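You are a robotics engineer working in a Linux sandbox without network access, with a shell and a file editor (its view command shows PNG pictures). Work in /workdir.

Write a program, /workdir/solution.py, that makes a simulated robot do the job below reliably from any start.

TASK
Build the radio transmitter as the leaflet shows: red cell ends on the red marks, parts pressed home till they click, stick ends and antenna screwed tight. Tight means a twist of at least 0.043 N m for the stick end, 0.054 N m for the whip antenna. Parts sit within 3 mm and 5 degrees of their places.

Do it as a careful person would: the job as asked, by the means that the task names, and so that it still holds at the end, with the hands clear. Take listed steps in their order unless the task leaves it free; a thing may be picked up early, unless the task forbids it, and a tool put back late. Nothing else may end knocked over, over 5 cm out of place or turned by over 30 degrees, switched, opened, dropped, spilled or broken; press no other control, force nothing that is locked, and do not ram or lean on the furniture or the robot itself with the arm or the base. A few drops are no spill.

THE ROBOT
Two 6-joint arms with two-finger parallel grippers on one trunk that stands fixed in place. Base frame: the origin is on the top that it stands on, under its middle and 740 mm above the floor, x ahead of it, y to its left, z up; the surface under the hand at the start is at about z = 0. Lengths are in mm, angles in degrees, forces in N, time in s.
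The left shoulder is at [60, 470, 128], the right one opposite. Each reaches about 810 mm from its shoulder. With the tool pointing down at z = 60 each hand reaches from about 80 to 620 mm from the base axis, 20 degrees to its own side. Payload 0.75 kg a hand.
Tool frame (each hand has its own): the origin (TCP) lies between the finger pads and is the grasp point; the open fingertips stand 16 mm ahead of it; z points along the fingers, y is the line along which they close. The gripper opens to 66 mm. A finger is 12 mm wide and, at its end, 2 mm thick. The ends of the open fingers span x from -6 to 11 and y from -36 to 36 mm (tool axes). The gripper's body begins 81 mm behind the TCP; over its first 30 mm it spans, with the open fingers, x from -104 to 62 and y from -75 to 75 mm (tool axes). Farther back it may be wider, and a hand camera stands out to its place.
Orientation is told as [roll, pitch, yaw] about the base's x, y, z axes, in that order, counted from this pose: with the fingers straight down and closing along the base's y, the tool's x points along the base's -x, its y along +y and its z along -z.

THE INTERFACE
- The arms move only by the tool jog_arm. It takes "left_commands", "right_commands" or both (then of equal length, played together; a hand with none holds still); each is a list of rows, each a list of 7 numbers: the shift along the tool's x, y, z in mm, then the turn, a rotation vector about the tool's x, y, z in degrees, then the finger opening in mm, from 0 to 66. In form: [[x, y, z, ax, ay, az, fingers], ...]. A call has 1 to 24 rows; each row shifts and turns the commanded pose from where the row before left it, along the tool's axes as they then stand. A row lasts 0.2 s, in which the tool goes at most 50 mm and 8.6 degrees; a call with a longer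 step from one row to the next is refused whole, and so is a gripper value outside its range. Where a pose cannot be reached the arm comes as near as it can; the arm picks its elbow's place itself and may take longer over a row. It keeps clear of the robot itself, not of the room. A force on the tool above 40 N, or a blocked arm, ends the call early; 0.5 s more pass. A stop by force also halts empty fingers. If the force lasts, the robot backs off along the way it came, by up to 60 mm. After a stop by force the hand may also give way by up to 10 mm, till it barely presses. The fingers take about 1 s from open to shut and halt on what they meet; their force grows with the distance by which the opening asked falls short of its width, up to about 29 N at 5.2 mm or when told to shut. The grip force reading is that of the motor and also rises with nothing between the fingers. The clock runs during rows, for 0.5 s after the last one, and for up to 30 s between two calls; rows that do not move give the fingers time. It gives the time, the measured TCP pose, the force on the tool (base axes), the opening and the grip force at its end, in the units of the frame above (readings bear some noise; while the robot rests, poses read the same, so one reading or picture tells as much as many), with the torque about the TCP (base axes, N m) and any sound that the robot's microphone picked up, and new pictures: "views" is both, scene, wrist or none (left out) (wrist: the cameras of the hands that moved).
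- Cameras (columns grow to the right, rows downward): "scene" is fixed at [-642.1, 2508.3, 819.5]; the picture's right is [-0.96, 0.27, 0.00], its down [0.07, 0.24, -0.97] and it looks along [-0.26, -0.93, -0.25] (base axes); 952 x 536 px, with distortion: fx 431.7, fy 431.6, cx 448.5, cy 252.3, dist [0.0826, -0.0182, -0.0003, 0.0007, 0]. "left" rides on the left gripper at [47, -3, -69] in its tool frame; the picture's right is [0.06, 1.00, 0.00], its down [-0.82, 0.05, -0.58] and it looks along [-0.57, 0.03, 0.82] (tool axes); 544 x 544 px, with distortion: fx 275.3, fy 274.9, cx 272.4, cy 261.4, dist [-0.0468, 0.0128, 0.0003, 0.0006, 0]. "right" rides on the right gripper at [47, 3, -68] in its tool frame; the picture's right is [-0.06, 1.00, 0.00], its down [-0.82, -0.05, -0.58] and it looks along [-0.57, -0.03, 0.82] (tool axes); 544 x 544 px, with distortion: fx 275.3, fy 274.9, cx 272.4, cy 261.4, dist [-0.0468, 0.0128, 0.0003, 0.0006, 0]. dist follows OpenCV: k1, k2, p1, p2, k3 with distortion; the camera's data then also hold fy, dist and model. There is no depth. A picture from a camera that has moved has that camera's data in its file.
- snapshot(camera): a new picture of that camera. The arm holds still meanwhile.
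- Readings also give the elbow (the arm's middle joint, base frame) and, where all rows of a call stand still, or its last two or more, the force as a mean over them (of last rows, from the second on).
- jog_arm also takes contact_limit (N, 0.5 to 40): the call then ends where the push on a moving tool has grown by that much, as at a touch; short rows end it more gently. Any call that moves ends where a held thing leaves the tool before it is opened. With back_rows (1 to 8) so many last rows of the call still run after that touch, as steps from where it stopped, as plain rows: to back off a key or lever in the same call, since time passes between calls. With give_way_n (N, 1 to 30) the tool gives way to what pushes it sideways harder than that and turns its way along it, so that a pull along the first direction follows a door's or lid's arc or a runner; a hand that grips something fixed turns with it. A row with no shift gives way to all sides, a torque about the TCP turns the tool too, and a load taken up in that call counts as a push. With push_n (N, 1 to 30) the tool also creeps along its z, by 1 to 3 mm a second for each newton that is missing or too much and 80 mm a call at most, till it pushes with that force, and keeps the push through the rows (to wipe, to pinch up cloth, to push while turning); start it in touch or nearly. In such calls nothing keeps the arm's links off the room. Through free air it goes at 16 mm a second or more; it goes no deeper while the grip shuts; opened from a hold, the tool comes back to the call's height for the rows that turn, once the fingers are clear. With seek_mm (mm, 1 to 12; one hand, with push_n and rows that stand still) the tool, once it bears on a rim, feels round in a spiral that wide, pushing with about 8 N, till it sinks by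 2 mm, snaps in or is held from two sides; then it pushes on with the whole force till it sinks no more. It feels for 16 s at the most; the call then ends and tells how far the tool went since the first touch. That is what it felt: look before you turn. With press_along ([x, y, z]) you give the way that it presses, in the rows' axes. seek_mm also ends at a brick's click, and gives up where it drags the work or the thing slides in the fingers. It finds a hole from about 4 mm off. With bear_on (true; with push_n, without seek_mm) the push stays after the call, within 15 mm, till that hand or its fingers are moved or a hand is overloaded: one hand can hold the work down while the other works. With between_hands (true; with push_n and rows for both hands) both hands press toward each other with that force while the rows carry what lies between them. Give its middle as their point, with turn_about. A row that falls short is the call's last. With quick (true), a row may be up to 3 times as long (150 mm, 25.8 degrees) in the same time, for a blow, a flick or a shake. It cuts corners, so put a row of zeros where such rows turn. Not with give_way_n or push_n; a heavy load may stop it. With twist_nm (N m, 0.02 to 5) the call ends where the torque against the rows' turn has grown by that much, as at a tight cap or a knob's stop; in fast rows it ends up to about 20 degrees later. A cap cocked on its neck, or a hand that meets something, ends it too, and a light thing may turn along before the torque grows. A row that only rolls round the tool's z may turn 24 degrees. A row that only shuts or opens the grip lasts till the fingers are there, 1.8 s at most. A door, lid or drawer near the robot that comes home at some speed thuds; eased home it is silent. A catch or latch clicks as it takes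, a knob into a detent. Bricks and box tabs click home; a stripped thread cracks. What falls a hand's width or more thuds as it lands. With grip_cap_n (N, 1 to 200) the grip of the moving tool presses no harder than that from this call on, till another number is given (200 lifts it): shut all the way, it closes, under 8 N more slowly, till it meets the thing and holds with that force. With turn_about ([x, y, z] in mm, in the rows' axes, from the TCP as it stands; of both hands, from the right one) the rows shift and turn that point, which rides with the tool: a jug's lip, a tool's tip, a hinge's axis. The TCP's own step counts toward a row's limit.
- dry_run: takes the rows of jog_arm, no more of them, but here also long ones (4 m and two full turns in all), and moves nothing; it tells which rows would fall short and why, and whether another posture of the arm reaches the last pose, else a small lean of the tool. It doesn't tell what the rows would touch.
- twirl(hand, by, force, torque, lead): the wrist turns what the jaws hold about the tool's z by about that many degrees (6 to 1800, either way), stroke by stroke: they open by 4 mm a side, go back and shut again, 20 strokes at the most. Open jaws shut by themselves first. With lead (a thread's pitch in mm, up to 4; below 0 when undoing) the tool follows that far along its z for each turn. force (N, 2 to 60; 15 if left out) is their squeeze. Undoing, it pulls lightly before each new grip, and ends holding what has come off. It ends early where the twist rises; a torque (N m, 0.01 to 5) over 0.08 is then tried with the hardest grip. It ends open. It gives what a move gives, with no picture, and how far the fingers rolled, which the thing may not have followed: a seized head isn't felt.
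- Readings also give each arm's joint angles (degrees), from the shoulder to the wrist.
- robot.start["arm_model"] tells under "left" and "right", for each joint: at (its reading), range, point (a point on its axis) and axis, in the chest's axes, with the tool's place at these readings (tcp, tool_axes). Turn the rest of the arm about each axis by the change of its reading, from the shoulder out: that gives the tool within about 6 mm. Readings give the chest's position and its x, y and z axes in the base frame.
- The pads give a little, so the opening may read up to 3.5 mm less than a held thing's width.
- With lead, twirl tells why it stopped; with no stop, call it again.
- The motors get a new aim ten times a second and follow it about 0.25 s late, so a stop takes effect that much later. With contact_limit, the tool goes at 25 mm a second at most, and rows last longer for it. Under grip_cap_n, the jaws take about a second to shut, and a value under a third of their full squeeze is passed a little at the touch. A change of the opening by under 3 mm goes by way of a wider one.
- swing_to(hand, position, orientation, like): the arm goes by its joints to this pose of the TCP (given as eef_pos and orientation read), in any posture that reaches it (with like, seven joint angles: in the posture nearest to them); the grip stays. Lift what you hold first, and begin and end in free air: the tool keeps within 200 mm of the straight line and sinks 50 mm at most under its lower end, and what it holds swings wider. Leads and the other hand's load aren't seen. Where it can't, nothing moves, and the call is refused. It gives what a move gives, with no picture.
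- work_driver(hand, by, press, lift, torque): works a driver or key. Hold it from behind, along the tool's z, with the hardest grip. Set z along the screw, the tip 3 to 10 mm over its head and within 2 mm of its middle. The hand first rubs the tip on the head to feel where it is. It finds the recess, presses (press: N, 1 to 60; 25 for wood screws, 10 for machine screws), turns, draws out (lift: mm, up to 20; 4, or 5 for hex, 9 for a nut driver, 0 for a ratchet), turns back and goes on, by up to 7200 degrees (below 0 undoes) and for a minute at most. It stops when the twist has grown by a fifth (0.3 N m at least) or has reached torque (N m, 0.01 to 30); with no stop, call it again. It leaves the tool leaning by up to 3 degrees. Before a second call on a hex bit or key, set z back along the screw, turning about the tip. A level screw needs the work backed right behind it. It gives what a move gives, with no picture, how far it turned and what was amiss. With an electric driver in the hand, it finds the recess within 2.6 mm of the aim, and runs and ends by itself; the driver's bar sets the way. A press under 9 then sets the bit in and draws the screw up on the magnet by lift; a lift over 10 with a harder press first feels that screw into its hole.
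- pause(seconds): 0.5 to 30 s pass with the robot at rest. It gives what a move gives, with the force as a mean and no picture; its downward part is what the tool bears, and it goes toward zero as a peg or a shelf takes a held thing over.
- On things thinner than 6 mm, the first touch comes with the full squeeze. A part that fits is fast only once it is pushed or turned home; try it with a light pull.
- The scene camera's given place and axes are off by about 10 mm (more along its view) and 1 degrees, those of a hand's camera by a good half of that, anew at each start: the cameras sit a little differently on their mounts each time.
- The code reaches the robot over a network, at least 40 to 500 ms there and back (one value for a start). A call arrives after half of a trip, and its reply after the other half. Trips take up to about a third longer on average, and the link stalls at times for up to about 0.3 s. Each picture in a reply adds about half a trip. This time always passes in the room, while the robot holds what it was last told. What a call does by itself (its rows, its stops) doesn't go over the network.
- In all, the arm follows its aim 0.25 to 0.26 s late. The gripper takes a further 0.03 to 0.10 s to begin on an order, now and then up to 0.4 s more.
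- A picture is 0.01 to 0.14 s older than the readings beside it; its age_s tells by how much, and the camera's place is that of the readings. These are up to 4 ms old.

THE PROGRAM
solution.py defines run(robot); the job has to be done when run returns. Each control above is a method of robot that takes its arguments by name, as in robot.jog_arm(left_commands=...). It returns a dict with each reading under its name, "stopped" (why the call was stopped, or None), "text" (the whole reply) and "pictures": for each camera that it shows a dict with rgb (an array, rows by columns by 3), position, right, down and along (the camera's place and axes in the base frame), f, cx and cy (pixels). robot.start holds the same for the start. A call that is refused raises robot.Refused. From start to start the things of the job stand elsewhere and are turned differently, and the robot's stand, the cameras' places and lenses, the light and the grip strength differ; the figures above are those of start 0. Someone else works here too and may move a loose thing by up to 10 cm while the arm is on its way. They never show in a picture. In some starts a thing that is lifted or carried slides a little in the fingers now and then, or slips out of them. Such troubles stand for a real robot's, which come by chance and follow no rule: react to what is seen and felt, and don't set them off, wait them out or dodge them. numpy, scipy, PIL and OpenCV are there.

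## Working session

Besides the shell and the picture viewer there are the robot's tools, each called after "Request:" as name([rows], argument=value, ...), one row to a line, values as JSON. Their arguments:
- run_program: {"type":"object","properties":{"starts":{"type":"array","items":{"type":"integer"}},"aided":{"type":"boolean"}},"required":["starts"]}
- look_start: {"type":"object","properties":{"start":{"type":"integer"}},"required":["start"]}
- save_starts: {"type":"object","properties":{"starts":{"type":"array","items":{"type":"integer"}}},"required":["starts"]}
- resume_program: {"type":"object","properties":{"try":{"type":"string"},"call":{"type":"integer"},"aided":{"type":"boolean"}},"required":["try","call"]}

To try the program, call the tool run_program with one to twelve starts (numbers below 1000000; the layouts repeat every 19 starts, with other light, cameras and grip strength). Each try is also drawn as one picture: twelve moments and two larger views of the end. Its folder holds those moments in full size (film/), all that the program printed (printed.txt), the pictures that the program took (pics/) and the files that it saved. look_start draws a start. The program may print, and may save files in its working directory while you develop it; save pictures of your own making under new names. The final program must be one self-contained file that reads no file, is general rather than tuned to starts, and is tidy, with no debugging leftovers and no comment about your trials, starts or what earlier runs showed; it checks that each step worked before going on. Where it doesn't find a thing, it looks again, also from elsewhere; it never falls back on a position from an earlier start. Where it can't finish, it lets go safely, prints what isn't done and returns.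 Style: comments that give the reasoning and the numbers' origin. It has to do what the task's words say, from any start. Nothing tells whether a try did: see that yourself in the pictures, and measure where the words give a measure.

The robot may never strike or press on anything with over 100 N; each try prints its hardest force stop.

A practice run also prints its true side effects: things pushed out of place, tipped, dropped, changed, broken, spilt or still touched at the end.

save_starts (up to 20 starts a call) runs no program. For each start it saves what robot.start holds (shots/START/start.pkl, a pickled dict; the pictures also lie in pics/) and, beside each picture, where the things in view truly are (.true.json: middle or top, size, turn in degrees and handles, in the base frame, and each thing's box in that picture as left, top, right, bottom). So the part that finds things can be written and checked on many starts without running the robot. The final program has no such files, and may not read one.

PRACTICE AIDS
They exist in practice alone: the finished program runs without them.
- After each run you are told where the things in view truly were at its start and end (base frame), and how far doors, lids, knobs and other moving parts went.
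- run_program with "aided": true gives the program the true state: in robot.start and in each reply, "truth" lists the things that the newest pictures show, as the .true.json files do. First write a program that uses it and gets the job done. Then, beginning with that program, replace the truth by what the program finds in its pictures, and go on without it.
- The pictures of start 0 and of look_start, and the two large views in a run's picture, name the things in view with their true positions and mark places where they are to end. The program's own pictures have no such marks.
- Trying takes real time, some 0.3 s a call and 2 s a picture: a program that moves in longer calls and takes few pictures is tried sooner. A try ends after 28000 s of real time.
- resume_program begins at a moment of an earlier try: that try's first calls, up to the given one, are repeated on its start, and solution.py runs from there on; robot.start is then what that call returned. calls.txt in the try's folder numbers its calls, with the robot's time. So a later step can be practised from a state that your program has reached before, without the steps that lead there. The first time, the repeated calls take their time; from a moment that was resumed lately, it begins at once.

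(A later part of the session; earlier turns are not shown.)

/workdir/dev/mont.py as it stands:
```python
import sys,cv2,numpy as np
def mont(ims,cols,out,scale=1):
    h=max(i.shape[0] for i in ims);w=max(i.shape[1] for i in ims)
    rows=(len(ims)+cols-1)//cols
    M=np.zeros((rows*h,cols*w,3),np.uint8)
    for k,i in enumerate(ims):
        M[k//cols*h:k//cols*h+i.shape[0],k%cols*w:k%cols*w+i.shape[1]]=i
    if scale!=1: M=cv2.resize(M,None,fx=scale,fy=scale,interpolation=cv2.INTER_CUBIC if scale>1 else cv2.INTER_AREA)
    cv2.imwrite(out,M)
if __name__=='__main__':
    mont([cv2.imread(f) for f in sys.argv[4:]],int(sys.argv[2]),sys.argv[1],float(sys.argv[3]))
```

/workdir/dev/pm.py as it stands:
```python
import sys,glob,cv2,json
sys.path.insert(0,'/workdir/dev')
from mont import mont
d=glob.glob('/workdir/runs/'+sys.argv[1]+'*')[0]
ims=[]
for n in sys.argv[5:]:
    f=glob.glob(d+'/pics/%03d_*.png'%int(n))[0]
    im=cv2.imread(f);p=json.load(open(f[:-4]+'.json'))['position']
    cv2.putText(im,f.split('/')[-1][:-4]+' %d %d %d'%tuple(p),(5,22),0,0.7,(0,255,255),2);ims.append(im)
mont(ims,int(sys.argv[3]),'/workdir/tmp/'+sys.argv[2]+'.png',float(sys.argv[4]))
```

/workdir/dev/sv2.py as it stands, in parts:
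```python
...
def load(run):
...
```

Request:
run_program(starts=[400,401,402,403,404,405,406,407,408,409,410,411])

```text
start 400: the program ran to its end; ended at 1126 s after 482 calls; force stops 0; side effects: none; picture: runs/046_start400/film.png
truly, at the start (base frame, mm): transmitter case middle [314.0, 13.0, 20.0], turned -95.0 degrees; stick gimbal middle [389.0, 174.0, 23.0], turned -20.0 degrees; stick gimbal middle [303.0, 315.0, 23.0], turned 132.0 degrees; screen module middle [132.0, 146.0, 11.0], turned -17.0 degrees; gimbal bezel middle [144.0, -10.0, 8.0], turned 113.0 degrees; stick end middle [129.0, -220.0, 8.0], turned -38.0 degrees; button module middle [414.0, -98.0, 14.0], turned -67.0 degrees; trim wheel middle [282.0, 188.0, 8.0], turned -152.0 degrees; round cell middle [198.0, -149.0, 9.0], turned 113.0 degrees; gimbal bezel middle [172.0, 303.0, 8.0], turned 30.0 degrees; stick end middle [289.0, 145.0, 8.0], turned -175.0 degrees; button module middle [456.0, -229.0, 14.0], turned 45.0 degrees; trim wheel middle [575.0, -258.0, 8.0], turned -1.0 degrees; round cell middle [340.0, -203.0, 9.0], turned 25.0 degrees; battery cover middle [463.0, 18.0, 11.0], turned 67.0 degrees; whip antenna middle [490.0, -190.0, 48.0], turned -90.0 degrees
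truly, at the end (base frame, mm): transmitter case middle [310.0, 16.0, 20.0], turned -92.0 degrees; stick gimbal middle [317.0, -40.0, 43.0], turned -3.0 degrees; stick gimbal middle [322.0, 72.0, 43.0], turned 177.0 degrees; screen module middle [316.0, 16.0, 31.0], turned -92.0 degrees; gimbal bezel middle [317.0, -40.0, 38.0], turned 87.0 degrees; stick end middle [317.0, -40.0, 66.0], turned -15.0 degrees; button module middle [366.0, 92.0, 33.0], turned -92.0 degrees; trim wheel middle [364.0, 56.0, 38.0], turned -155.0 degrees; gimbal bezel middle [322.0, 72.0, 38.0], turned -2.0 degrees; stick end middle [322.0, 72.0, 66.0], turned -175.0 degrees; button module middle [360.0, -64.0, 33.0], turned 88.0 degrees; trim wheel middle [361.0, -28.0, 38.0], turned 87.0 degrees; battery cover middle [262.0, 18.0, 31.0], turned 88.0 degrees; whip antenna middle [363.0, 14.0, 73.0], turned -49.0 degrees; propeller tube middle [297.0, 475.0, 43.0], turned -90.0 degrees; top deck middle [316.0, -360.0, 16.0], turned -90.0 degrees
The transmitter is built.

start 401: the program ran to its end; ended at 1194 s after 499 calls; force stops 0; side effects: none; picture: runs/046_start401/film.png
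truly, at the start (base frame, mm): transmitter case middle [334.0, 50.0, 20.0], turned -90.0 degrees; stick gimbal middle [344.0, 283.0, 23.0], turned 83.0 degrees; stick gimbal middle [420.0, 227.0, 23.0], turned 55.0 degrees; screen module middle [477.0, 326.0, 11.0], turned -50.0 degrees; gimbal bezel middle [148.0, 194.0, 8.0], turned 122.0 degrees; stick end middle [433.0, -56.0, 8.0], turned -56.0 degrees; button module middle [462.0, -132.0, 14.0], turned -138.0 degrees; round cell middle [233.0, -116.0, 9.0], turned 85.0 degrees; gimbal bezel middle [369.0, 406.0, 8.0], turned 51.0 degrees; stick end middle [416.0, -103.0, 8.0], turned 136.0 degrees; button module middle [368.0, -139.0, 14.0], turned -43.0 degrees; trim wheel middle [298.0, -202.0, 8.0], turned 59.0 degrees; round cell middle [177.0, 98.0, 9.0], turned 118.0 degrees; battery cover middle [475.0, 55.0, 11.0], turned -86.0 degrees; whip antenna middle [490.0, -190.0, 48.0], turned -90.0 degrees; drone battery middle [290.0, -280.0, 11.0], turned -84.0 degrees
truly, at the end (base frame, mm): transmitter case middle [331.0, 52.0, 20.0], turned -89.0 degrees; stick gimbal middle [341.0, -4.0, 43.0], turned 91.0 degrees; stick gimbal middle [340.0, 107.0, 43.0], turned 1.0 degrees; screen module middle [337.0, 52.0, 31.0], turned -89.0 degrees; gimbal bezel middle [340.0, 108.0, 38.0], turned 91.0 degrees; stick end middle [340.0, 107.0, 66.0], turned -56.0 degrees; button module middle [383.0, 130.0, 33.0], turned 90.0 degrees; trim wheel middle [383.0, 94.0, 38.0], turned -103.0 degrees; gimbal bezel middle [341.0, -4.0, 38.0], turned 90.0 degrees; stick end middle [341.0, -4.0, 66.0], turned 168.0 degrees; button module middle [385.0, -26.0, 34.0], turned -89.0 degrees; trim wheel middle [384.0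, 10.0, 38.0], turned 59.0 degrees; battery cover middle [283.0, 51.0, 31.0], turned -89.0 degrees; whip antenna middle [384.0, 52.0, 73.0], turned -112.0 degrees; propeller tube middle [297.0, 475.0, 43.0], turned -90.0 degrees; top deck middle [316.0, -360.0, 16.0], turned -90.0 degrees
The transmitter is built.

start 402: the program ran to its end; ended at 1238 s after 513 calls; force stops 0; side effects: none; picture: runs/046_start402/film.png
truly, at the start (base frame, mm): transmitter case middle [353.0, 31.0, 20.0], turned -90.0 degrees; stick gimbal middle [211.0, 83.0, 23.0], turned 157.0 degrees; stick gimbal middle [290.0, 183.0, 23.0], turned 62.0 degrees; screen module middle [180.0, 167.0, 11.0], turned 176.0 degrees; gimbal bezel middle [431.0, 238.0, 8.0], turned -20.0 degrees; stick end middle [448.0, -238.0, 8.0], turned 142.0 degrees; button module middle [475.0, -98.0, 14.0], turned 90.0 degrees; trim wheel middle [216.0, -114.0, 8.0], turned 93.0 degrees; round cell middle [414.0, -127.0, 9.0], turned 165.0 degrees; gimbal bezel middle [157.0, 274.0, 8.0], turned -35.0 degrees; stick end middle [242.0, -13.0, 8.0], turned -147.0 degrees; button module middle [453.0, -61.0, 14.0], turned -96.0 degrees; trim wheel middle [176.0, -68.0, 8.0], turned -47.0 degrees; round cell middle [378.0, -188.0, 9.0], turned 162.0 degrees; battery cover middle [482.0, 57.0, 11.0], turned 100.0 degrees; whip antenna middle [490.0, -190.0, 48.0], turned -90.0 degrees
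truly, at the end (base frame, mm): transmitter case middle [353.0, 30.0, 20.0], turned -91.0 degrees; stick gimbal middle [362.0, -26.0, 43.0], turned 179.0 degrees; stick gimbal middle [363.0, 86.0, 43.0], turned 89.0 degrees; screen module middle [359.0, 30.0, 31.0], turned -91.0 degrees; gimbal bezel middle [364.0, 86.0, 38.0], turned -91.0 degrees; stick end middle [362.0, -26.0, 66.0], turned -174.0 degrees; button module middle [404.0, -48.0, 34.0], turned 90.0 degrees; trim wheel middle [405.0, -12.0, 38.0], turned 122.0 degrees; gimbal bezel middle [362.0, -26.0, 38.0], turned -91.0 degrees; stick end middle [363.0, 86.0, 66.0], turned -176.0 degrees; button module middle [407.0, 108.0, 34.0], turned 89.0 degrees; trim wheel middle [406.0, 72.0, 38.0], turned -44.0 degrees; battery cover middle [305.0, 31.0, 31.0], turned 89.0 degrees; whip antenna middle [406.0, 30.0, 73.0], turned -104.0 degrees; propeller tube middle [297.0, 475.0, 43.0], turned -90.0 degrees; top deck middle [316.0, -360.0, 16.0], turned -90.0 degrees
Trouble: the wheel is not where it was.
Trouble: the cover has not stayed in its place.
The transmitter is built.

start 403: the program ran to its end; ended at 1221 s after 465 calls; force stops 0; side effects: none; picture: runs/046_start403/film.png
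truly, at the start (base frame, mm): transmitter case middle [344.0, 76.0, 20.0], turned -91.0 degrees; stick gimbal middle [226.0, 103.0, 23.0], turned 62.0 degrees; stick gimbal middle [334.0, 218.0, 23.0], turned 50.0 degrees; screen module middle [478.0, 95.0, 11.0], turned -49.0 degrees; gimbal bezel middle [429.0, 231.0, 8.0], turned -35.0 degrees; stick end middle [478.0, -146.0, 8.0], turned -154.0 degrees; button module middle [168.0, 170.0, 14.0], turned 105.0 degrees; trim wheel middle [485.0, -25.0, 8.0], turned -113.0 degrees; round cell middle [184.0, -237.0, 9.0], turned 169.0 degrees; gimbal bezel middle [124.0, 261.0, 8.0], turned -2.0 degrees; stick end middle [180.0, 5.0, 8.0], turned 128.0 degrees; button module middle [465.0, -84.0, 14.0], turned 138.0 degrees; trim wheel middle [158.0, -36.0, 8.0], turned -28.0 degrees; round cell middle [315.0, -202.0, 9.0], turned 36.0 degrees; battery cover middle [379.0, 341.0, 11.0], turned -159.0 degrees; whip antenna middle [490.0, -190.0, 48.0], turned -90.0 degrees
truly, at the end (base frame, mm): transmitter case middle [338.0, 79.0, 20.0], turned -87.0 degrees; stick gimbal middle [351.0, 24.0, 43.0], turned 94.0 degrees; stick gimbal middle [345.0, 136.0, 43.0], turned 94.0 degrees; screen module middle [344.0, 80.0, 31.0], turned -87.0 degrees; gimbal bezel middle [351.0, 24.0, 38.0], turned -87.0 degrees; stick end middle [345.0, 136.0, 66.0], turned -143.0 degrees; button module middle [387.0, 160.0, 33.0], turned 92.0 degrees; trim wheel middle [389.0, 124.0, 38.0], turned -110.0 degrees; gimbal bezel middle [345.0, 136.0, 38.0], turned 3.0 degrees; stick end middle [351.0, 24.0, 66.0], turned 135.0 degrees; button module middle [395.0, 4.0, 34.0], turned 93.0 degrees; trim wheel middle [393.0, 40.0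, 38.0], turned 6.0 degrees; battery cover middle [290.0, 77.0, 31.0], turned 93.0 degrees; whip antenna middle [391.0, 82.0, 73.0], turned -50.0 degrees; propeller tube middle [297.0, 475.0, 43.0], turned -90.0 degrees; top deck middle [316.0, -360.0, 16.0], turned -90.0 degrees
Trouble: the screen is not where it was.
The transmitter is built.

start 404: the program ran to its end; ended at 1771 s after 648 calls; force stops 0; side effects: none; picture: runs/046_start404/film.png
truly, at the start (base frame, mm): transmitter case middle [324.0, 51.0, 20.0], turned -100.0 degrees; stick gimbal middle [374.0, 215.0, 23.0], turned 149.0 degrees; stick gimbal middle [163.0, 85.0, 23.0], turned 22.0 degrees; screen module middle [474.0, 211.0, 11.0], turned -49.0 degrees; gimbal bezel middle [197.0, 330.0, 8.0], turned -32.0 degrees; stick end middle [200.0, -76.0, 8.0], turned 86.0 degrees; button module middle [485.0, -65.0, 14.0], turned 103.0 degrees; trim wheel middle [406.0, -208.0, 8.0], turned -28.0 degrees; round cell middle [231.0, -207.0, 9.0], turned 46.0 degrees; gimbal bezel middle [194.0, 225.0, 8.0], turned -134.0 degrees; stick end middle [431.0, -102.0, 8.0], turned 5.0 degrees; button module middle [207.0, -25.0, 14.0], turned -122.0 degrees; trim wheel middle [634.0, -198.0, 8.0], turned -95.0 degrees; round cell middle [137.0, -42.0, 9.0], turned -166.0 degrees; battery cover middle [450.0, 70.0, 11.0], turned -92.0 degrees; whip antenna middle [490.0, -190.0, 48.0], turned -90.0 degrees
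truly, at the end (base frame, mm): transmitter case middle [321.0, 57.0, 20.0], turned -97.0 degrees; stick gimbal middle [338.0, 111.0, 43.0], turned 173.0 degrees; stick gimbal middle [324.0, 0.0, 43.0], turned -7.0 degrees; screen module middle [327.0, 56.0, 31.0], turned -97.0 degrees; gimbal bezel middle [324.0, 0.0, 38.0], turned -97.0 degrees; stick end middle [324.0, 0.0, 66.0], turned 113.0 degrees; button module middle [364.0, -27.0, 33.0], turned 83.0 degrees; trim wheel middle [369.0, 8.0, 38.0], turned 25.0 degrees; gimbal bezel middle [339.0, 111.0, 38.0], turned 173.0 degrees; stick end middle [338.0, 111.0, 66.0], turned 76.0 degrees; button module middle [384.0, 127.0, 33.0], turned -98.0 degrees; trim wheel middle [379.0, 92.0, 38.0], turned -103.0 degrees; battery cover middle [274.0, 63.0, 31.0], turned -97.0 degrees; whip antenna middle [374.0, 50.0, 73.0], turned -158.0 degrees; propeller tube middle [297.0, 475.0, 43.0], turned -90.0 degrees; top deck middle [316.0, -360.0, 16.0], turned -90.0 degrees
Trouble: the right arm fell short: stopped in row 9 (right hand): the held thing left the tool; the commanded pose is now the measured one.
Trouble: the stick end has not stayed in its place.
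Trouble: a pose is out of reach.
The transmitter is built.

start 405: the program ran to its end; ended at 1228 s after 514 calls; force stops 0; side effects: none; picture: runs/046_start405/film.png
truly, at the start (base frame, mm): transmitter case middle [351.0, 54.0, 20.0], turned -89.0 degrees; stick gimbal middle [318.0, 196.0, 23.0], turned -68.0 degrees; stick gimbal middle [328.0, 293.0, 23.0], turned 0.0 degrees; screen module middle [245.0, 313.0, 11.0], turned -168.0 degrees; gimbal bezel middle [163.0, 172.0, 8.0], turned 44.0 degrees; button module middle [363.0, -111.0, 14.0], turned 169.0 degrees; gimbal bezel middle [268.0, 444.0, 8.0], turned 120.0 degrees; stick end middle [501.0, 0.0, 8.0], turned 59.0 degrees; button module middle [177.0, 64.0, 14.0], turned 113.0 degrees; trim wheel middle [459.0, -48.0, 8.0], turned -151.0 degrees; round cell middle [277.0, -167.0, 9.0], turned -173.0 degrees; battery cover middle [479.0, 165.0, 11.0], turned -106.0 degrees; whip antenna middle [490.0, -140.0, 48.0], turned -90.0 degrees; drone battery middle [290.0, -230.0, 11.0], turned -84.0 degrees; flight controller middle [380.0, -230.0, 4.0], turned -102.0 degrees; top deck middle [316.0, -310.0, 16.0], turned -90.0 degrees
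truly, at the end (base frame, mm): transmitter case middle [345.0, 53.0, 20.0], turned -90.0 degrees; stick gimbal middle [355.0, 109.0, 43.0], turned -90.0 degrees; stick gimbal middle [354.0, -3.0, 43.0], turned -91.0 degrees; screen module middle [351.0, 53.0, 31.0], turned -90.0 degrees; gimbal bezel middle [355.0, 109.0, 38.0], turned 0.0 degrees; button module middle [397.0, -25.0, 33.0], turned 91.0 degrees; trim wheel middle [398.0, 95.0, 38.0], turned -157.0 degrees; gimbal bezel middle [354.0, -3.0, 38.0], turned 0.0 degrees; stick end middle [355.0, 109.0, 66.0], turned 64.0 degrees; button module middle [398.0, 131.0, 33.0], turned 89.0 degrees; trim wheel middle [397.0, 11.0, 38.0], turned -122.0 degrees; battery cover middle [297.0, 54.0, 31.0], turned -90.0 degrees; whip antenna middle [398.0, 53.0, 73.0], turned -85.0 degrees; top deck middle [316.0, -310.0, 16.0], turned -90.0 degrees; propeller tube middle [297.0, 525.0, 43.0], turned -90.0 degrees; field battery middle [225.0, 515.0, 28.0], turned -115.0 degrees
The transmitter is built.

start 406: the program ran to its end; ended at 1224 s after 517 calls; force stops 0; side effects: none; picture: runs/046_start406/film.png
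truly, at the start (base frame, mm): transmitter case middle [272.0, 158.0, 20.0], turned -94.0 degrees; stick gimbal middle [293.0, 483.0, 23.0], turned -24.0 degrees; screen module middle [422.0, 265.0, 11.0], turned -38.0 degrees; gimbal bezel middle [152.0, 234.0, 8.0], turned 3.0 degrees; stick end middle [369.0, 114.0, 8.0], turned -9.0 degrees; button module middle [349.0, 22.0, 14.0], turned 166.0 degrees; trim wheel middle [438.0, -111.0, 8.0], turned 150.0 degrees; round cell middle [383.0, -105.0, 9.0], turned -102.0 degrees; gimbal bezel middle [437.0, 455.0, 8.0], turned 119.0 degrees; stick end middle [587.0, -161.0, 8.0], turned 95.0 degrees; button module middle [496.0, 53.0, 14.0], turned -41.0 degrees; round cell middle [77.0, 100.0, 9.0], turned -41.0 degrees; battery cover middle [453.0, 134.0, 11.0], turned 91.0 degrees; whip antenna middle [490.0, -90.0, 48.0], turned -90.0 degrees; drone battery middle [290.0, -180.0, 11.0], turned -84.0 degrees; flight controller middle [380.0, -180.0, 4.0], turned -102.0 degrees
truly, at the end (base frame, mm): transmitter case middle [264.0, 169.0, 20.0], turned -91.0 degrees; stick gimbal middle [274.0, 225.0, 43.0], turned -1.0 degrees; stick gimbal middle [273.0, 113.0, 43.0], turned -90.0 degrees; screen module middle [270.0, 169.0, 31.0], turned -91.0 degrees; gimbal bezel middle [273.0, 113.0, 38.0], turned 89.0 degrees; stick end middle [273.0, 113.0, 66.0], turned -63.0 degrees; button module middle [316.0, 91.0, 33.0], turned 90.0 degrees; trim wheel middle [317.0, 211.0, 38.0], turned -91.0 degrees; gimbal bezel middle [275.0, 225.0, 38.0], turned 0.0 degrees; stick end middle [274.0, 225.0, 66.0], turned 129.0 degrees; button module middle [318.0, 247.0, 33.0], turned -92.0 degrees; trim wheel middle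 [317.0, 127.0, 38.0], turned 48.0 degrees; battery cover middle [216.0, 170.0, 31.0], turned 89.0 degrees; whip antenna middle [317.0, 169.0, 73.0], turned 0.0 degrees; quadcopter frame middle [365.0, -430.0, 36.0], turned -90.0 degrees; top deck middle [316.0, -260.0, 16.0], turned -90.0 degrees
The transmitter is built.

start 407: the program ran to its end; ended at 1418 s after 607 calls; force stops 0; side effects: none; picture: runs/046_start407/film.png
truly, at the start (base frame, mm): transmitter case middle [324.0, 63.0, 20.0], turned -89.0 degrees; stick gimbal middle [144.0, -57.0, 23.0], turned 106.0 degrees; stick gimbal middle [118.0, 139.0, 23.0], turned 123.0 degrees; screen module middle [273.0, 257.0, 11.0], turned 125.0 degrees; gimbal bezel middle [320.0, 347.0, 8.0], turned 84.0 degrees; stick end middle [412.0, -108.0, 8.0], turned 44.0 degrees; button module middle [506.0, -99.0, 14.0], turned 150.0 degrees; round cell middle [571.0, -265.0, 9.0], turned 138.0 degrees; gimbal bezel middle [415.0, 294.0, 8.0], turned 104.0 degrees; stick end middle [412.0, -215.0, 8.0], turned -8.0 degrees; trim wheel middle [279.0, -188.0, 8.0], turned 46.0 degrees; round cell middle [456.0, -98.0, 9.0], turned -84.0 degrees; battery cover middle [470.0, 128.0, 11.0], turned -79.0 degrees; whip antenna middle [490.0, -190.0, 48.0], turned -90.0 degrees; drone battery middle [290.0, -280.0, 11.0], turned -84.0 degrees; flight controller middle [380.0, -280.0, 4.0], turned -102.0 degrees
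truly, at the end (base frame, mm): transmitter case middle [318.0, 70.0, 20.0], turned -86.0 degrees; stick gimbal middle [324.0, 126.0, 43.0], turned -176.0 degrees; stick gimbal middle [332.0, 15.0, 43.0], turned -176.0 degrees; screen module middle [324.0, 71.0, 31.0], turned -86.0 degrees; gimbal bezel middle [324.0, 127.0, 38.0], turned 4.0 degrees; stick end middle [324.0, 126.0, 66.0], turned 53.0 degrees; button module middle [365.0, 152.0, 33.0], turned -87.0 degrees; trim wheel middle [368.0, 116.0, 38.0], turned -57.0 degrees; gimbal bezel middle [332.0, 15.0, 38.0], turned -176.0 degrees; stick end middle [332.0, 15.0, 66.0], turned 55.0 degrees; trim wheel middle [374.0, 32.0, 38.0], turned 51.0 degrees; battery cover middle [270.0, 67.0, 31.0], turned -86.0 degrees; whip antenna middle [371.0, 74.0, 73.0], turned -56.0 degrees; top deck middle [316.0, -360.0, 16.0], turned -90.0 degrees; propeller tube middle [297.0, 475.0, 43.0], turned -90.0 degrees; drone battery middle [290.0, -280.0, 11.0], turned -84.0 degrees
Trouble: a pose is out of reach.
Trouble: the fingers have lost the antenna.
The transmitter is built.

start 408: the program ran to its end; ended at 1325 s after 530 calls; force stops 0; side effects: none; picture: runs/046_start408/film.png
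truly, at the start (base frame, mm): transmitter case middle [334.0, 0.0, 20.0], turned -90.0 degrees; stick gimbal middle [276.0, 149.0, 23.0], turned 165.0 degrees; stick gimbal middle [136.0, 18.0, 23.0], turned 136.0 degrees; screen module middle [495.0, 263.0, 11.0], turned 173.0 degrees; gimbal bezel middle [384.0, 205.0, 8.0], turned -6.0 degrees; button module middle [281.0, -283.0, 14.0], turned 15.0 degrees; trim wheel middle [360.0, -171.0, 8.0], turned 21.0 degrees; round cell middle [395.0, -259.0, 9.0], turned 91.0 degrees; gimbal bezel middle [276.0, 345.0, 8.0], turned -178.0 degrees; stick end middle [348.0, -231.0, 8.0], turned 155.0 degrees; button module middle [224.0, -11.0, 14.0], turned 68.0 degrees; trim wheel middle [579.0, -302.0, 8.0], turned 115.0 degrees; round cell middle [167.0, -142.0, 9.0], turned -14.0 degrees; battery cover middle [473.0, -62.0, 11.0], turned -98.0 degrees; whip antenna middle [490.0, -240.0, 48.0], turned -90.0 degrees; drone battery middle [290.0, -330.0, 11.0], turned -84.0 degrees
truly, at the end (base frame, mm): transmitter case middle [327.0, -9.0, 20.0], turned -93.0 degrees; stick gimbal middle [340.0, 46.0, 43.0], turned 87.0 degrees; screen module middle [333.0, -9.0, 31.0], turned -93.0 degrees; gimbal bezel middle [340.0, 46.0, 38.0], turned -93.0 degrees; stick end middle [340.0, 46.0, 66.0], turned -128.0 degrees; button module middle [384.0, 66.0, 34.0], turned -93.0 degrees; gimbal bezel middle [335.0, -65.0, 38.0], turned 87.0 degrees; trim wheel middle [382.0, 30.0, 38.0], turned 51.0 degrees; battery cover middle [279.0, -7.0, 31.0], turned -93.0 degrees; whip antenna middle [380.0, -11.0, 73.0], turned 23.0 degrees; propeller tube middle [297.0, 425.0, 43.0], turned -90.0 degrees; field battery middle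 [225.0, 415.0, 28.0], turned -115.0 degrees; drone battery middle [290.0, -330.0, 11.0], turned -84.0 degrees; top deck middle [316.0, -410.0, 16.0], turned -90.0 degrees; cell checker middle [223.0, 488.0, 30.0], turned -90.0 degrees; field battery middle [295.0, 495.0, 28.0], turned -20.0 degrees
The transmitter is built.

start 409: the program ran to its end; ended at 1241 s after 470 calls; force stops 0; side effects: none; picture: runs/046_start409/film.png
truly, at the start (base frame, mm): transmitter case middle [349.0, 23.0, 20.0], turned -91.0 degrees; stick gimbal middle [456.0, -172.0, 23.0], turned -92.0 degrees; stick gimbal middle [288.0, 215.0, 23.0], turned -155.0 degrees; screen module middle [526.0, 285.0, 11.0], turned 99.0 degrees; gimbal bezel middle [161.0, 191.0, 8.0], turned 67.0 degrees; stick end middle [436.0, -110.0, 8.0], turned 160.0 degrees; button module middle [521.0, -121.0, 14.0], turned 79.0 degrees; trim wheel middle [435.0, 159.0, 8.0], turned -102.0 degrees; round cell middle [175.0, -55.0, 9.0], turned 119.0 degrees; gimbal bezel middle [375.0, 234.0, 8.0], turned -131.0 degrees; stick end middle [538.0, -235.0, 8.0], turned -60.0 degrees; button module middle [108.0, -13.0, 14.0], turned 133.0 degrees; trim wheel middle [225.0, -24.0, 8.0], turned -98.0 degrees; round cell middle [236.0, -257.0, 9.0], turned 162.0 degrees; battery cover middle [489.0, -6.0, 11.0], turned 81.0 degrees; whip antenna middle [490.0, -240.0, 48.0], turned -90.0 degrees
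truly, at the end (base frame, mm): transmitter case middle [346.0, 20.0, 20.0], turned -92.0 degrees; stick gimbal middle [354.0, -36.0, 43.0], turned -2.0 degrees; stick gimbal middle [358.0, 76.0, 43.0], turned 178.0 degrees; screen module middle [352.0, 20.0, 31.0], turned -92.0 degrees; gimbal bezel middle [354.0, -36.0, 38.0], turned 88.0 degrees; trim wheel middle [400.0, 60.0, 38.0], turned -134.0 degrees; gimbal bezel middle [358.0, 76.0, 38.0], turned 178.0 degrees; stick end middle [358.0, 76.0, 66.0], turned -123.0 degrees; button module middle [402.0, 96.0, 33.0], turned 89.0 degrees; trim wheel middle [397.0, -24.0, 38.0], turned -130.0 degrees; battery cover middle [298.0, 22.0, 31.0], turned 88.0 degrees; whip antenna middle [399.0, 18.0, 73.0], turned -120.0 degrees; propeller tube middle [297.0, 425.0, 43.0], turned -90.0 degrees; field battery middle [225.0, 415.0, 28.0], turned -115.0 degrees; drone battery middle [290.0, -330.0, 11.0], turned -84.0 degrees; top deck middle [316.0, -410.0, 16.0], turned -90.0 degrees
Trouble: the cell is not where it was.
The transmitter is built.

start 410: the program ran to its end; ended at 1378 s after 561 calls; force stops 0; side effects: none; picture: runs/046_start410/film.png
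truly, at the start (base frame, mm): transmitter case middle [415.0, 52.0, 20.0], turned -128.0 degrees; stick gimbal middle [388.0, 285.0, 23.0], turned 139.0 degrees; stick gimbal middle [163.0, 48.0, 23.0], turned -119.0 degrees; screen module middle [262.0, 147.0, 11.0], turned -73.0 degrees; gimbal bezel middle [375.0, 411.0, 8.0], turned -71.0 degrees; stick end middle [431.0, -210.0, 8.0], turned -3.0 degrees; button module middle [399.0, -133.0, 14.0], turned -129.0 degrees; trim wheel middle [327.0, 210.0, 8.0], turned 144.0 degrees; round cell middle [221.0, -107.0, 12.0], turned -14.0 degrees; gimbal bezel middle [215.0, 282.0, 8.0], turned -52.0 degrees; stick end middle [438.0, -152.0, 8.0], turned -14.0 degrees; trim wheel middle [359.0, -175.0, 8.0], turned 110.0 degrees; round cell middle [270.0, -210.0, 9.0], turned 62.0 degrees; battery cover middle [203.0, -29.0, 11.0], turned -168.0 degrees; whip antenna middle [490.0, -190.0, 48.0], turned -90.0 degrees; drone battery middle [290.0, -280.0, 11.0], turned -84.0 degrees
truly, at the end (base frame, mm): transmitter case middle [388.0, 118.0, 20.0], turned -126.0 degrees; stick gimbal middle [429.0, 157.0, 43.0], turned 54.0 degrees; stick gimbal middle [363.0, 67.0, 43.0], turned -36.0 degrees; screen module middle [393.0, 114.0, 31.0], turned -126.0 degrees; gimbal bezel middle [363.0, 67.0, 38.0], turned -36.0 degrees; stick end middle [429.0, 157.0, 66.0], turned 80.0 degrees; button module middle [384.0, 24.0, 34.0], turned -125.0 degrees; gimbal bezel middle [429.0, 157.0, 38.0], turned -127.0 degrees; stick end middle [363.0, 67.0, 66.0], turned 9.0 degrees; trim wheel middle [406.0, 53.0, 38.0], turned 133.0 degrees; battery cover middle [349.0, 147.0, 31.0], turned 54.0 degrees; whip antenna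 middle [431.0, 87.0, 73.0], turned 22.0 degrees; propeller tube middle [297.0, 475.0, 43.0], turned -90.0 degrees; top deck middle [316.0, -360.0, 16.0], turned -90.0 degrees; field battery middle [225.0, 465.0, 28.0], turned -115.0 degrees; drone battery middle [290.0, -280.0, 11.0], turned -84.0 degrees
Trouble: the case is not where it was.
The transmitter is built.

start 411: the program ran to its end; ended at 1225 s after 505 calls; force stops 0; side effects: none; picture: runs/046_start411/film.png
truly, at the start (base frame, mm): transmitter case middle [323.0, 109.0, 20.0], turned -91.0 degrees; stick gimbal middle [133.0, 171.0, 23.0], turned -28.0 degrees; stick gimbal middle [423.0, 347.0, 23.0], turned -31.0 degrees; screen module middle [111.0, 252.0, 11.0], turned 169.0 degrees; gimbal bezel middle [307.0, 329.0, 8.0], turned -165.0 degrees; stick end middle [330.0, 241.0, 8.0], turned 87.0 degrees; button module middle [332.0, -134.0, 14.0], turned -92.0 degrees; trim wheel middle [456.0, 275.0, 8.0], turned -164.0 degrees; round cell middle [166.0, 94.0, 9.0], turned 90.0 degrees; gimbal bezel middle [275.0, 440.0, 8.0], turned 152.0 degrees; stick end middle [433.0, 44.0, 8.0], turned 111.0 degrees; button module middle [202.0, -84.0, 14.0], turned 51.0 degrees; trim wheel middle [563.0, -177.0, 8.0], turned -70.0 degrees; round cell middle [393.0, -33.0, 9.0], turned 179.0 degrees; battery cover middle [474.0, 51.0, 11.0], turned -91.0 degrees; whip antenna middle [490.0, -140.0, 48.0], turned -90.0 degrees
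truly, at the end (base frame, mm): transmitter case middle [321.0, 112.0, 20.0], turned -89.0 degrees; stick gimbal middle [332.0, 56.0, 43.0], turned 91.0 degrees; stick gimbal middle [330.0, 168.0, 43.0], turned 1.0 degrees; screen module middle [327.0, 113.0, 31.0], turned -90.0 degrees; gimbal bezel middle [330.0, 169.0, 38.0], turned 90.0 degrees; stick end middle [332.0, 56.0, 66.0], turned 65.0 degrees; button module middle [373.0, 191.0, 33.0], turned -91.0 degrees; trim wheel middle [375.0, 71.0, 38.0], turned 166.0 degrees; gimbal bezel middle [332.0, 57.0, 38.0], turned 91.0 degrees; stick end middle [330.0, 168.0, 66.0], turned 81.0 degrees; button module middle [375.0, 35.0, 35.0], turned 91.0 degrees; trim wheel middle [374.0, 155.0, 38.0], turned 21.0 degrees; battery cover middle [273.0, 112.0, 31.0], turned -89.0 degrees; whip antenna middle [374.0, 113.0, 73.0], turned -116.0 degrees; top deck middle [316.0, -310.0, 16.0], turned -90.0 degrees; propeller tube middle [297.0, 525.0, 43.0], turned -90.0 degrees
The transmitter is built.
```

```bash
cd /workdir; cat dev/ends.py; python dev/ends.py 046; ls -t tmp | head
```

```text
"""montages of an unaided run: last close picture of the case, and the last one that shows the cells"""
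import sys,glob,cv2,numpy as np,json
sys.path.insert(0,'/workdir/dev')
from mont import mont
run=sys.argv[1]
A=[];B=[]
for d in sorted(glob.glob(f'/workdir/runs/{run}_start*')):
    fs=sorted(glob.glob(d+'/pics/*.png'),key=lambda f:int(f.split('/')[-1].split('_')[0]))
    fs=[f for f in fs if 'scene' not in f]
    s=d.split('start')[-1]
    def lab(f):
        im=cv2.imread(f)[:420]; cv2.putText(im,s+' '+f.split('/')[-1][:-4],(5,22),0,0.7,(0,255,255),2); return im
    # the antenna's in_place look is the highest of the last ones
    last=max(fs[-8:],key=lambda f:json.load(open(f[:-4]+'.json'))['position'][2])
    A.append(lab(last))
    cnt=[]
    for f in fs:
        h=cv2.cvtColor(cv2.imread(f),cv2.COLOR_BGR2HSV)
        cnt.append(((h[...,0]>122)&(h[...,0]<150)&(h[...,1]>90)&(h[...,2]>35)).sum())
    cnt=np.array(cnt); big=np.flatnonzero(cnt>0.35*cnt.max())
    k=big[-1]
    B.append(lab(fs[k]))
mont(A,4,f'/workdir/tmp/{run}_end.png',0.85); mont(B,4,f'/workdir/tmp/{run}_cells.png',0.85)
046_cells.png
046_end.png
a.png
m.png
r2.txt
r1.txt
b.png
035_cells.png
035_end.png
030_cells.png
```

View /workdir/tmp/046_end.png

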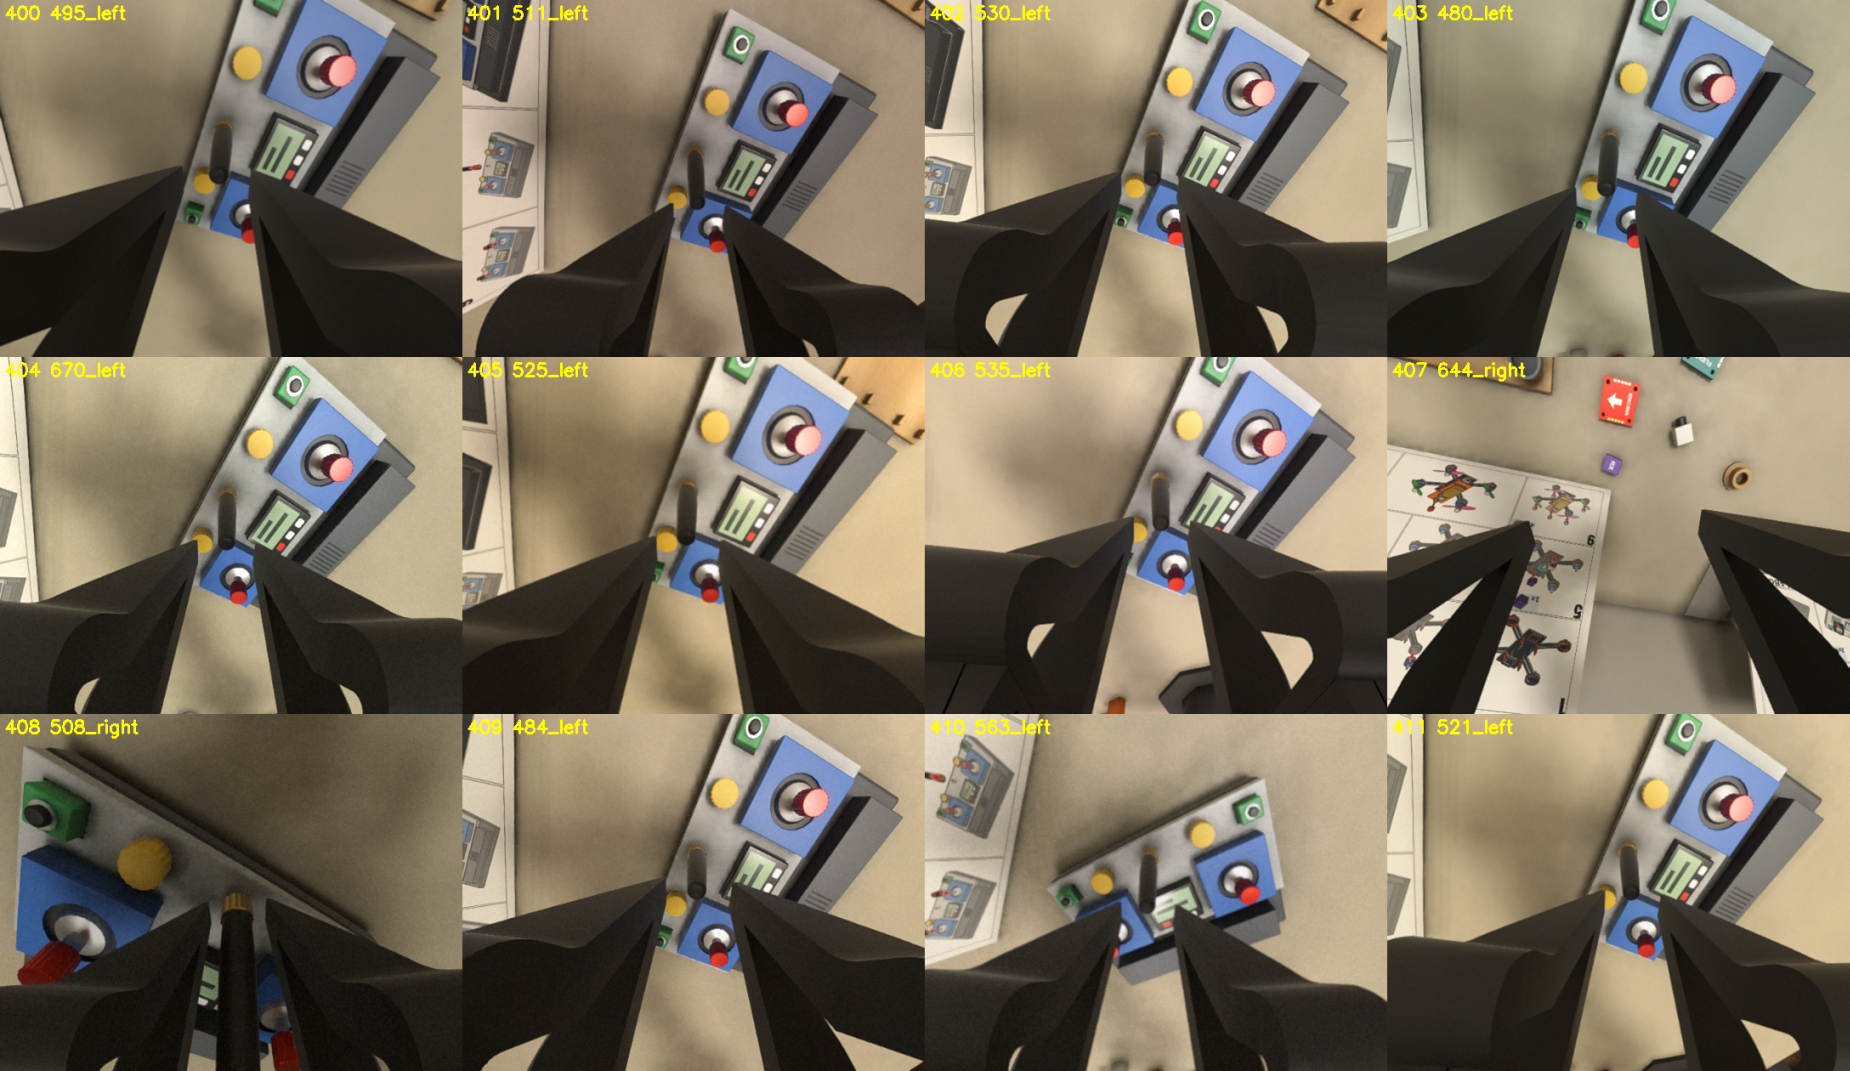

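View /workdir/tmp/046_cells.png

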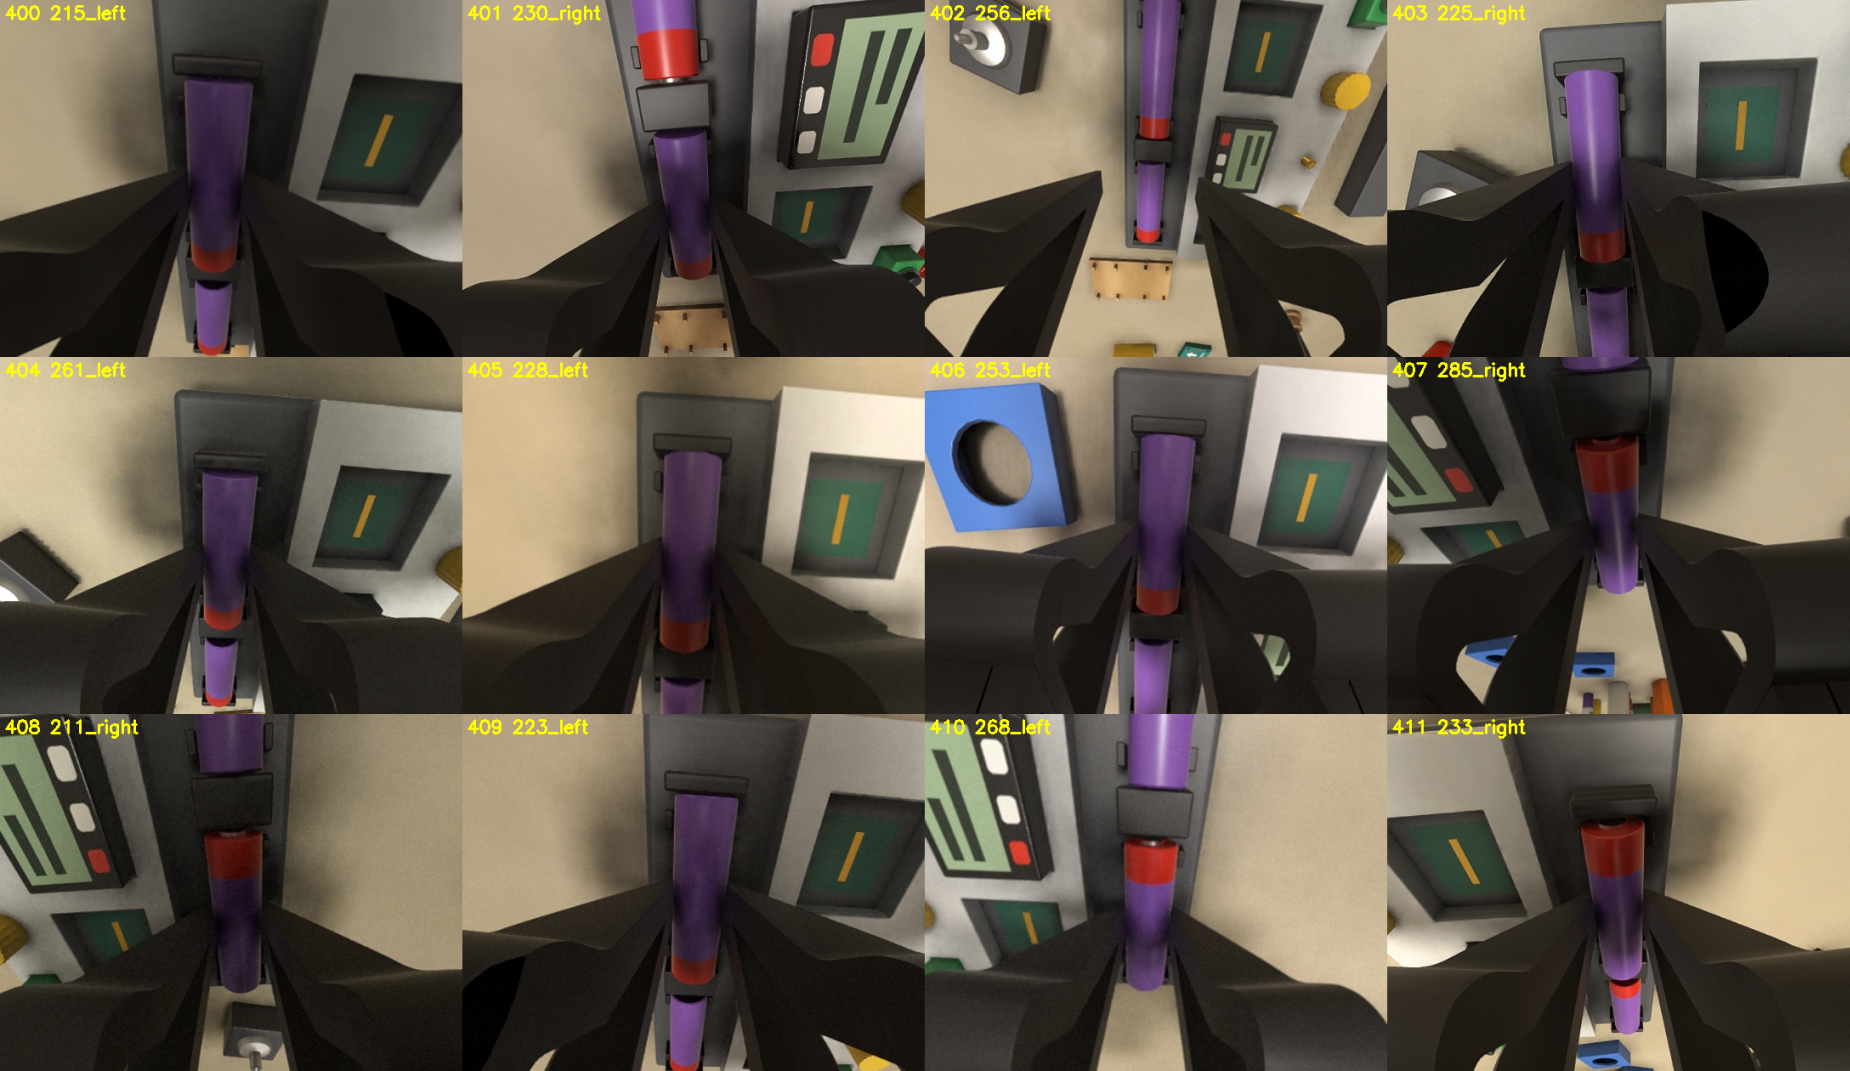

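```bash
cd /workdir; head -5 runs/046_start407/calls.txt; python - <<'P'
import glob,json
for s in (402,404,407):
    d=f'runs/046_start{s}'
    fs=sorted([f for f in glob.glob(d+'/pics/*.png') if 'scene' not in f],key=lambda f:int(f.split('/')[-1].split('_')[0]))
    out=[]
    for f in fs:
        p=json.load(open(f[:-4]+'.json'))['position'];n=f.split('/')[-1][:-4]
        out.append((n,p))
    hi=[i for i in range(1,len(out)) if out[i][1][2]>300 and out[i-1][1][2]<300 and i>30]
    print(s,[[o[0] for o in out[i-5:i+1]] for i in hi]);print('  last',[(o[0],int(o[1][2])) for o in out[-14:]])
P
```

```text
1 1.0 s swing_to
2 3.9 s jog_arm
3 5.1 s jog_arm
4 5.9 s jog_arm
5 7.2 s jog_arm
402 [['137_left', '139_left', '143_left', '150_left', '151_left', '152_left'], ['245_left', '252_left', '253_left', '255_left', '256_left', '257_left']]
  last [('504_left', 150), ('512_right', 178), ('517_right', 177), ('518_right', 152), ('519_right', 138), ('520_right', 133), ('523_right', 127), ('530_left', 219), ('532_left', 120), ('537_left', 119), ('541_left', 121), ('545_left', 122), ('549_left', 122), ('561_left', 121)]
404 [['168_right', '173_right', '177_right', '184_right', '185_right', '188_left'], ['459_right', '460_right', '465_right', '471_left', '472_left', '474_left'], ['599_right', '600_right', '601_right', '602_right', '611_right', '613_left']]
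  last [('650_right', 174), ('656_right', 173), ('657_right', 153), ('658_right', 140), ('659_right', 140), ('660_right', 141), ('663_right', 130), ('670_left', 213), ('672_left', 121), ('677_left', 118), ('681_left', 117), ('685_left', 116), ('689_left', 115), ('701_left', 113)]
407 [['204_right', '205_right', '209_right', '211_right', '219_right', '221_left'], ['598_left', '602_left', '607_left', '612_left', '623_left', '629_left']]
  last [('634_left', 330), ('635_left', 325), ('636_left', 327), ('637_left', 329), ('639_right', 325), ('640_right', 327), ('641_right', 326), ('642_right', 326), ('643_right', 323), ('644_right', 327), ('645_right', 327), ('648_left', 217), ('650_left', 122), ('657_left', 121)]
```

```bash
cd /workdir; python dev/pm.py 046_start407 a 4 0.75 205 209 211 219 607 612 623 648; python dev/pm.py 046_start404 b 4 0.75 460 465 471 472 600 601 602 611;  sed -n '208,221p;611,660p' runs/046_start407/calls.txt | tr '\n' ';'; echo;  sed -n '600,613p' runs/046_start404/calls.txt | tr '\n' ';'; ls runs/046_start407/pics | sort -n | sed -n '85,110p' | tr '\n' ' '
```

```text
208 502.1 s jog_arm;209 503.8 s jog_arm;210 506.1 s jog_arm;211 507.7 s jog_arm;212 509.3 s jog_arm;213 510.9 s jog_arm;214 511.7 s jog_arm;215 513.8 s jog_arm;216 515.6 s jog_arm;217 516.6 s jog_arm;218 518.4 s jog_arm;219 523.9 s jog_arm;220 525.7 s jog_arm;221 527.7 s jog_arm;
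600 1627.6 s jog_arm;601 1629.5 s jog_arm;602 1630.7 s jog_arm;603 1633.1 s jog_arm;604 1634.8 s jog_arm;605 1637.8 s jog_arm;606 1641.1 s jog_arm;607 1647.4 s jog_arm;608 1648.7 s jog_arm;609 1653.5 s jog_arm;610 1655.1 s jog_arm;611 1657.2 s jog_arm;612 1658.9 s jog_arm;613 1660.4 s jog_arm;100_right.json 100_right.png 102_right.json 102_right.png 105_right.json 105_right.png 109_right.json 109_right.png 117_right.json 117_right.png 118_right.json 118_right.png 125_right.json 125_right.png 128_left.json 128_left.png 133_left.json 133_left.png 134_left.json 134_left.png 136_left.json 136_left.png 139_left.json 139_left.png 147_left.json 147_left.png 
```

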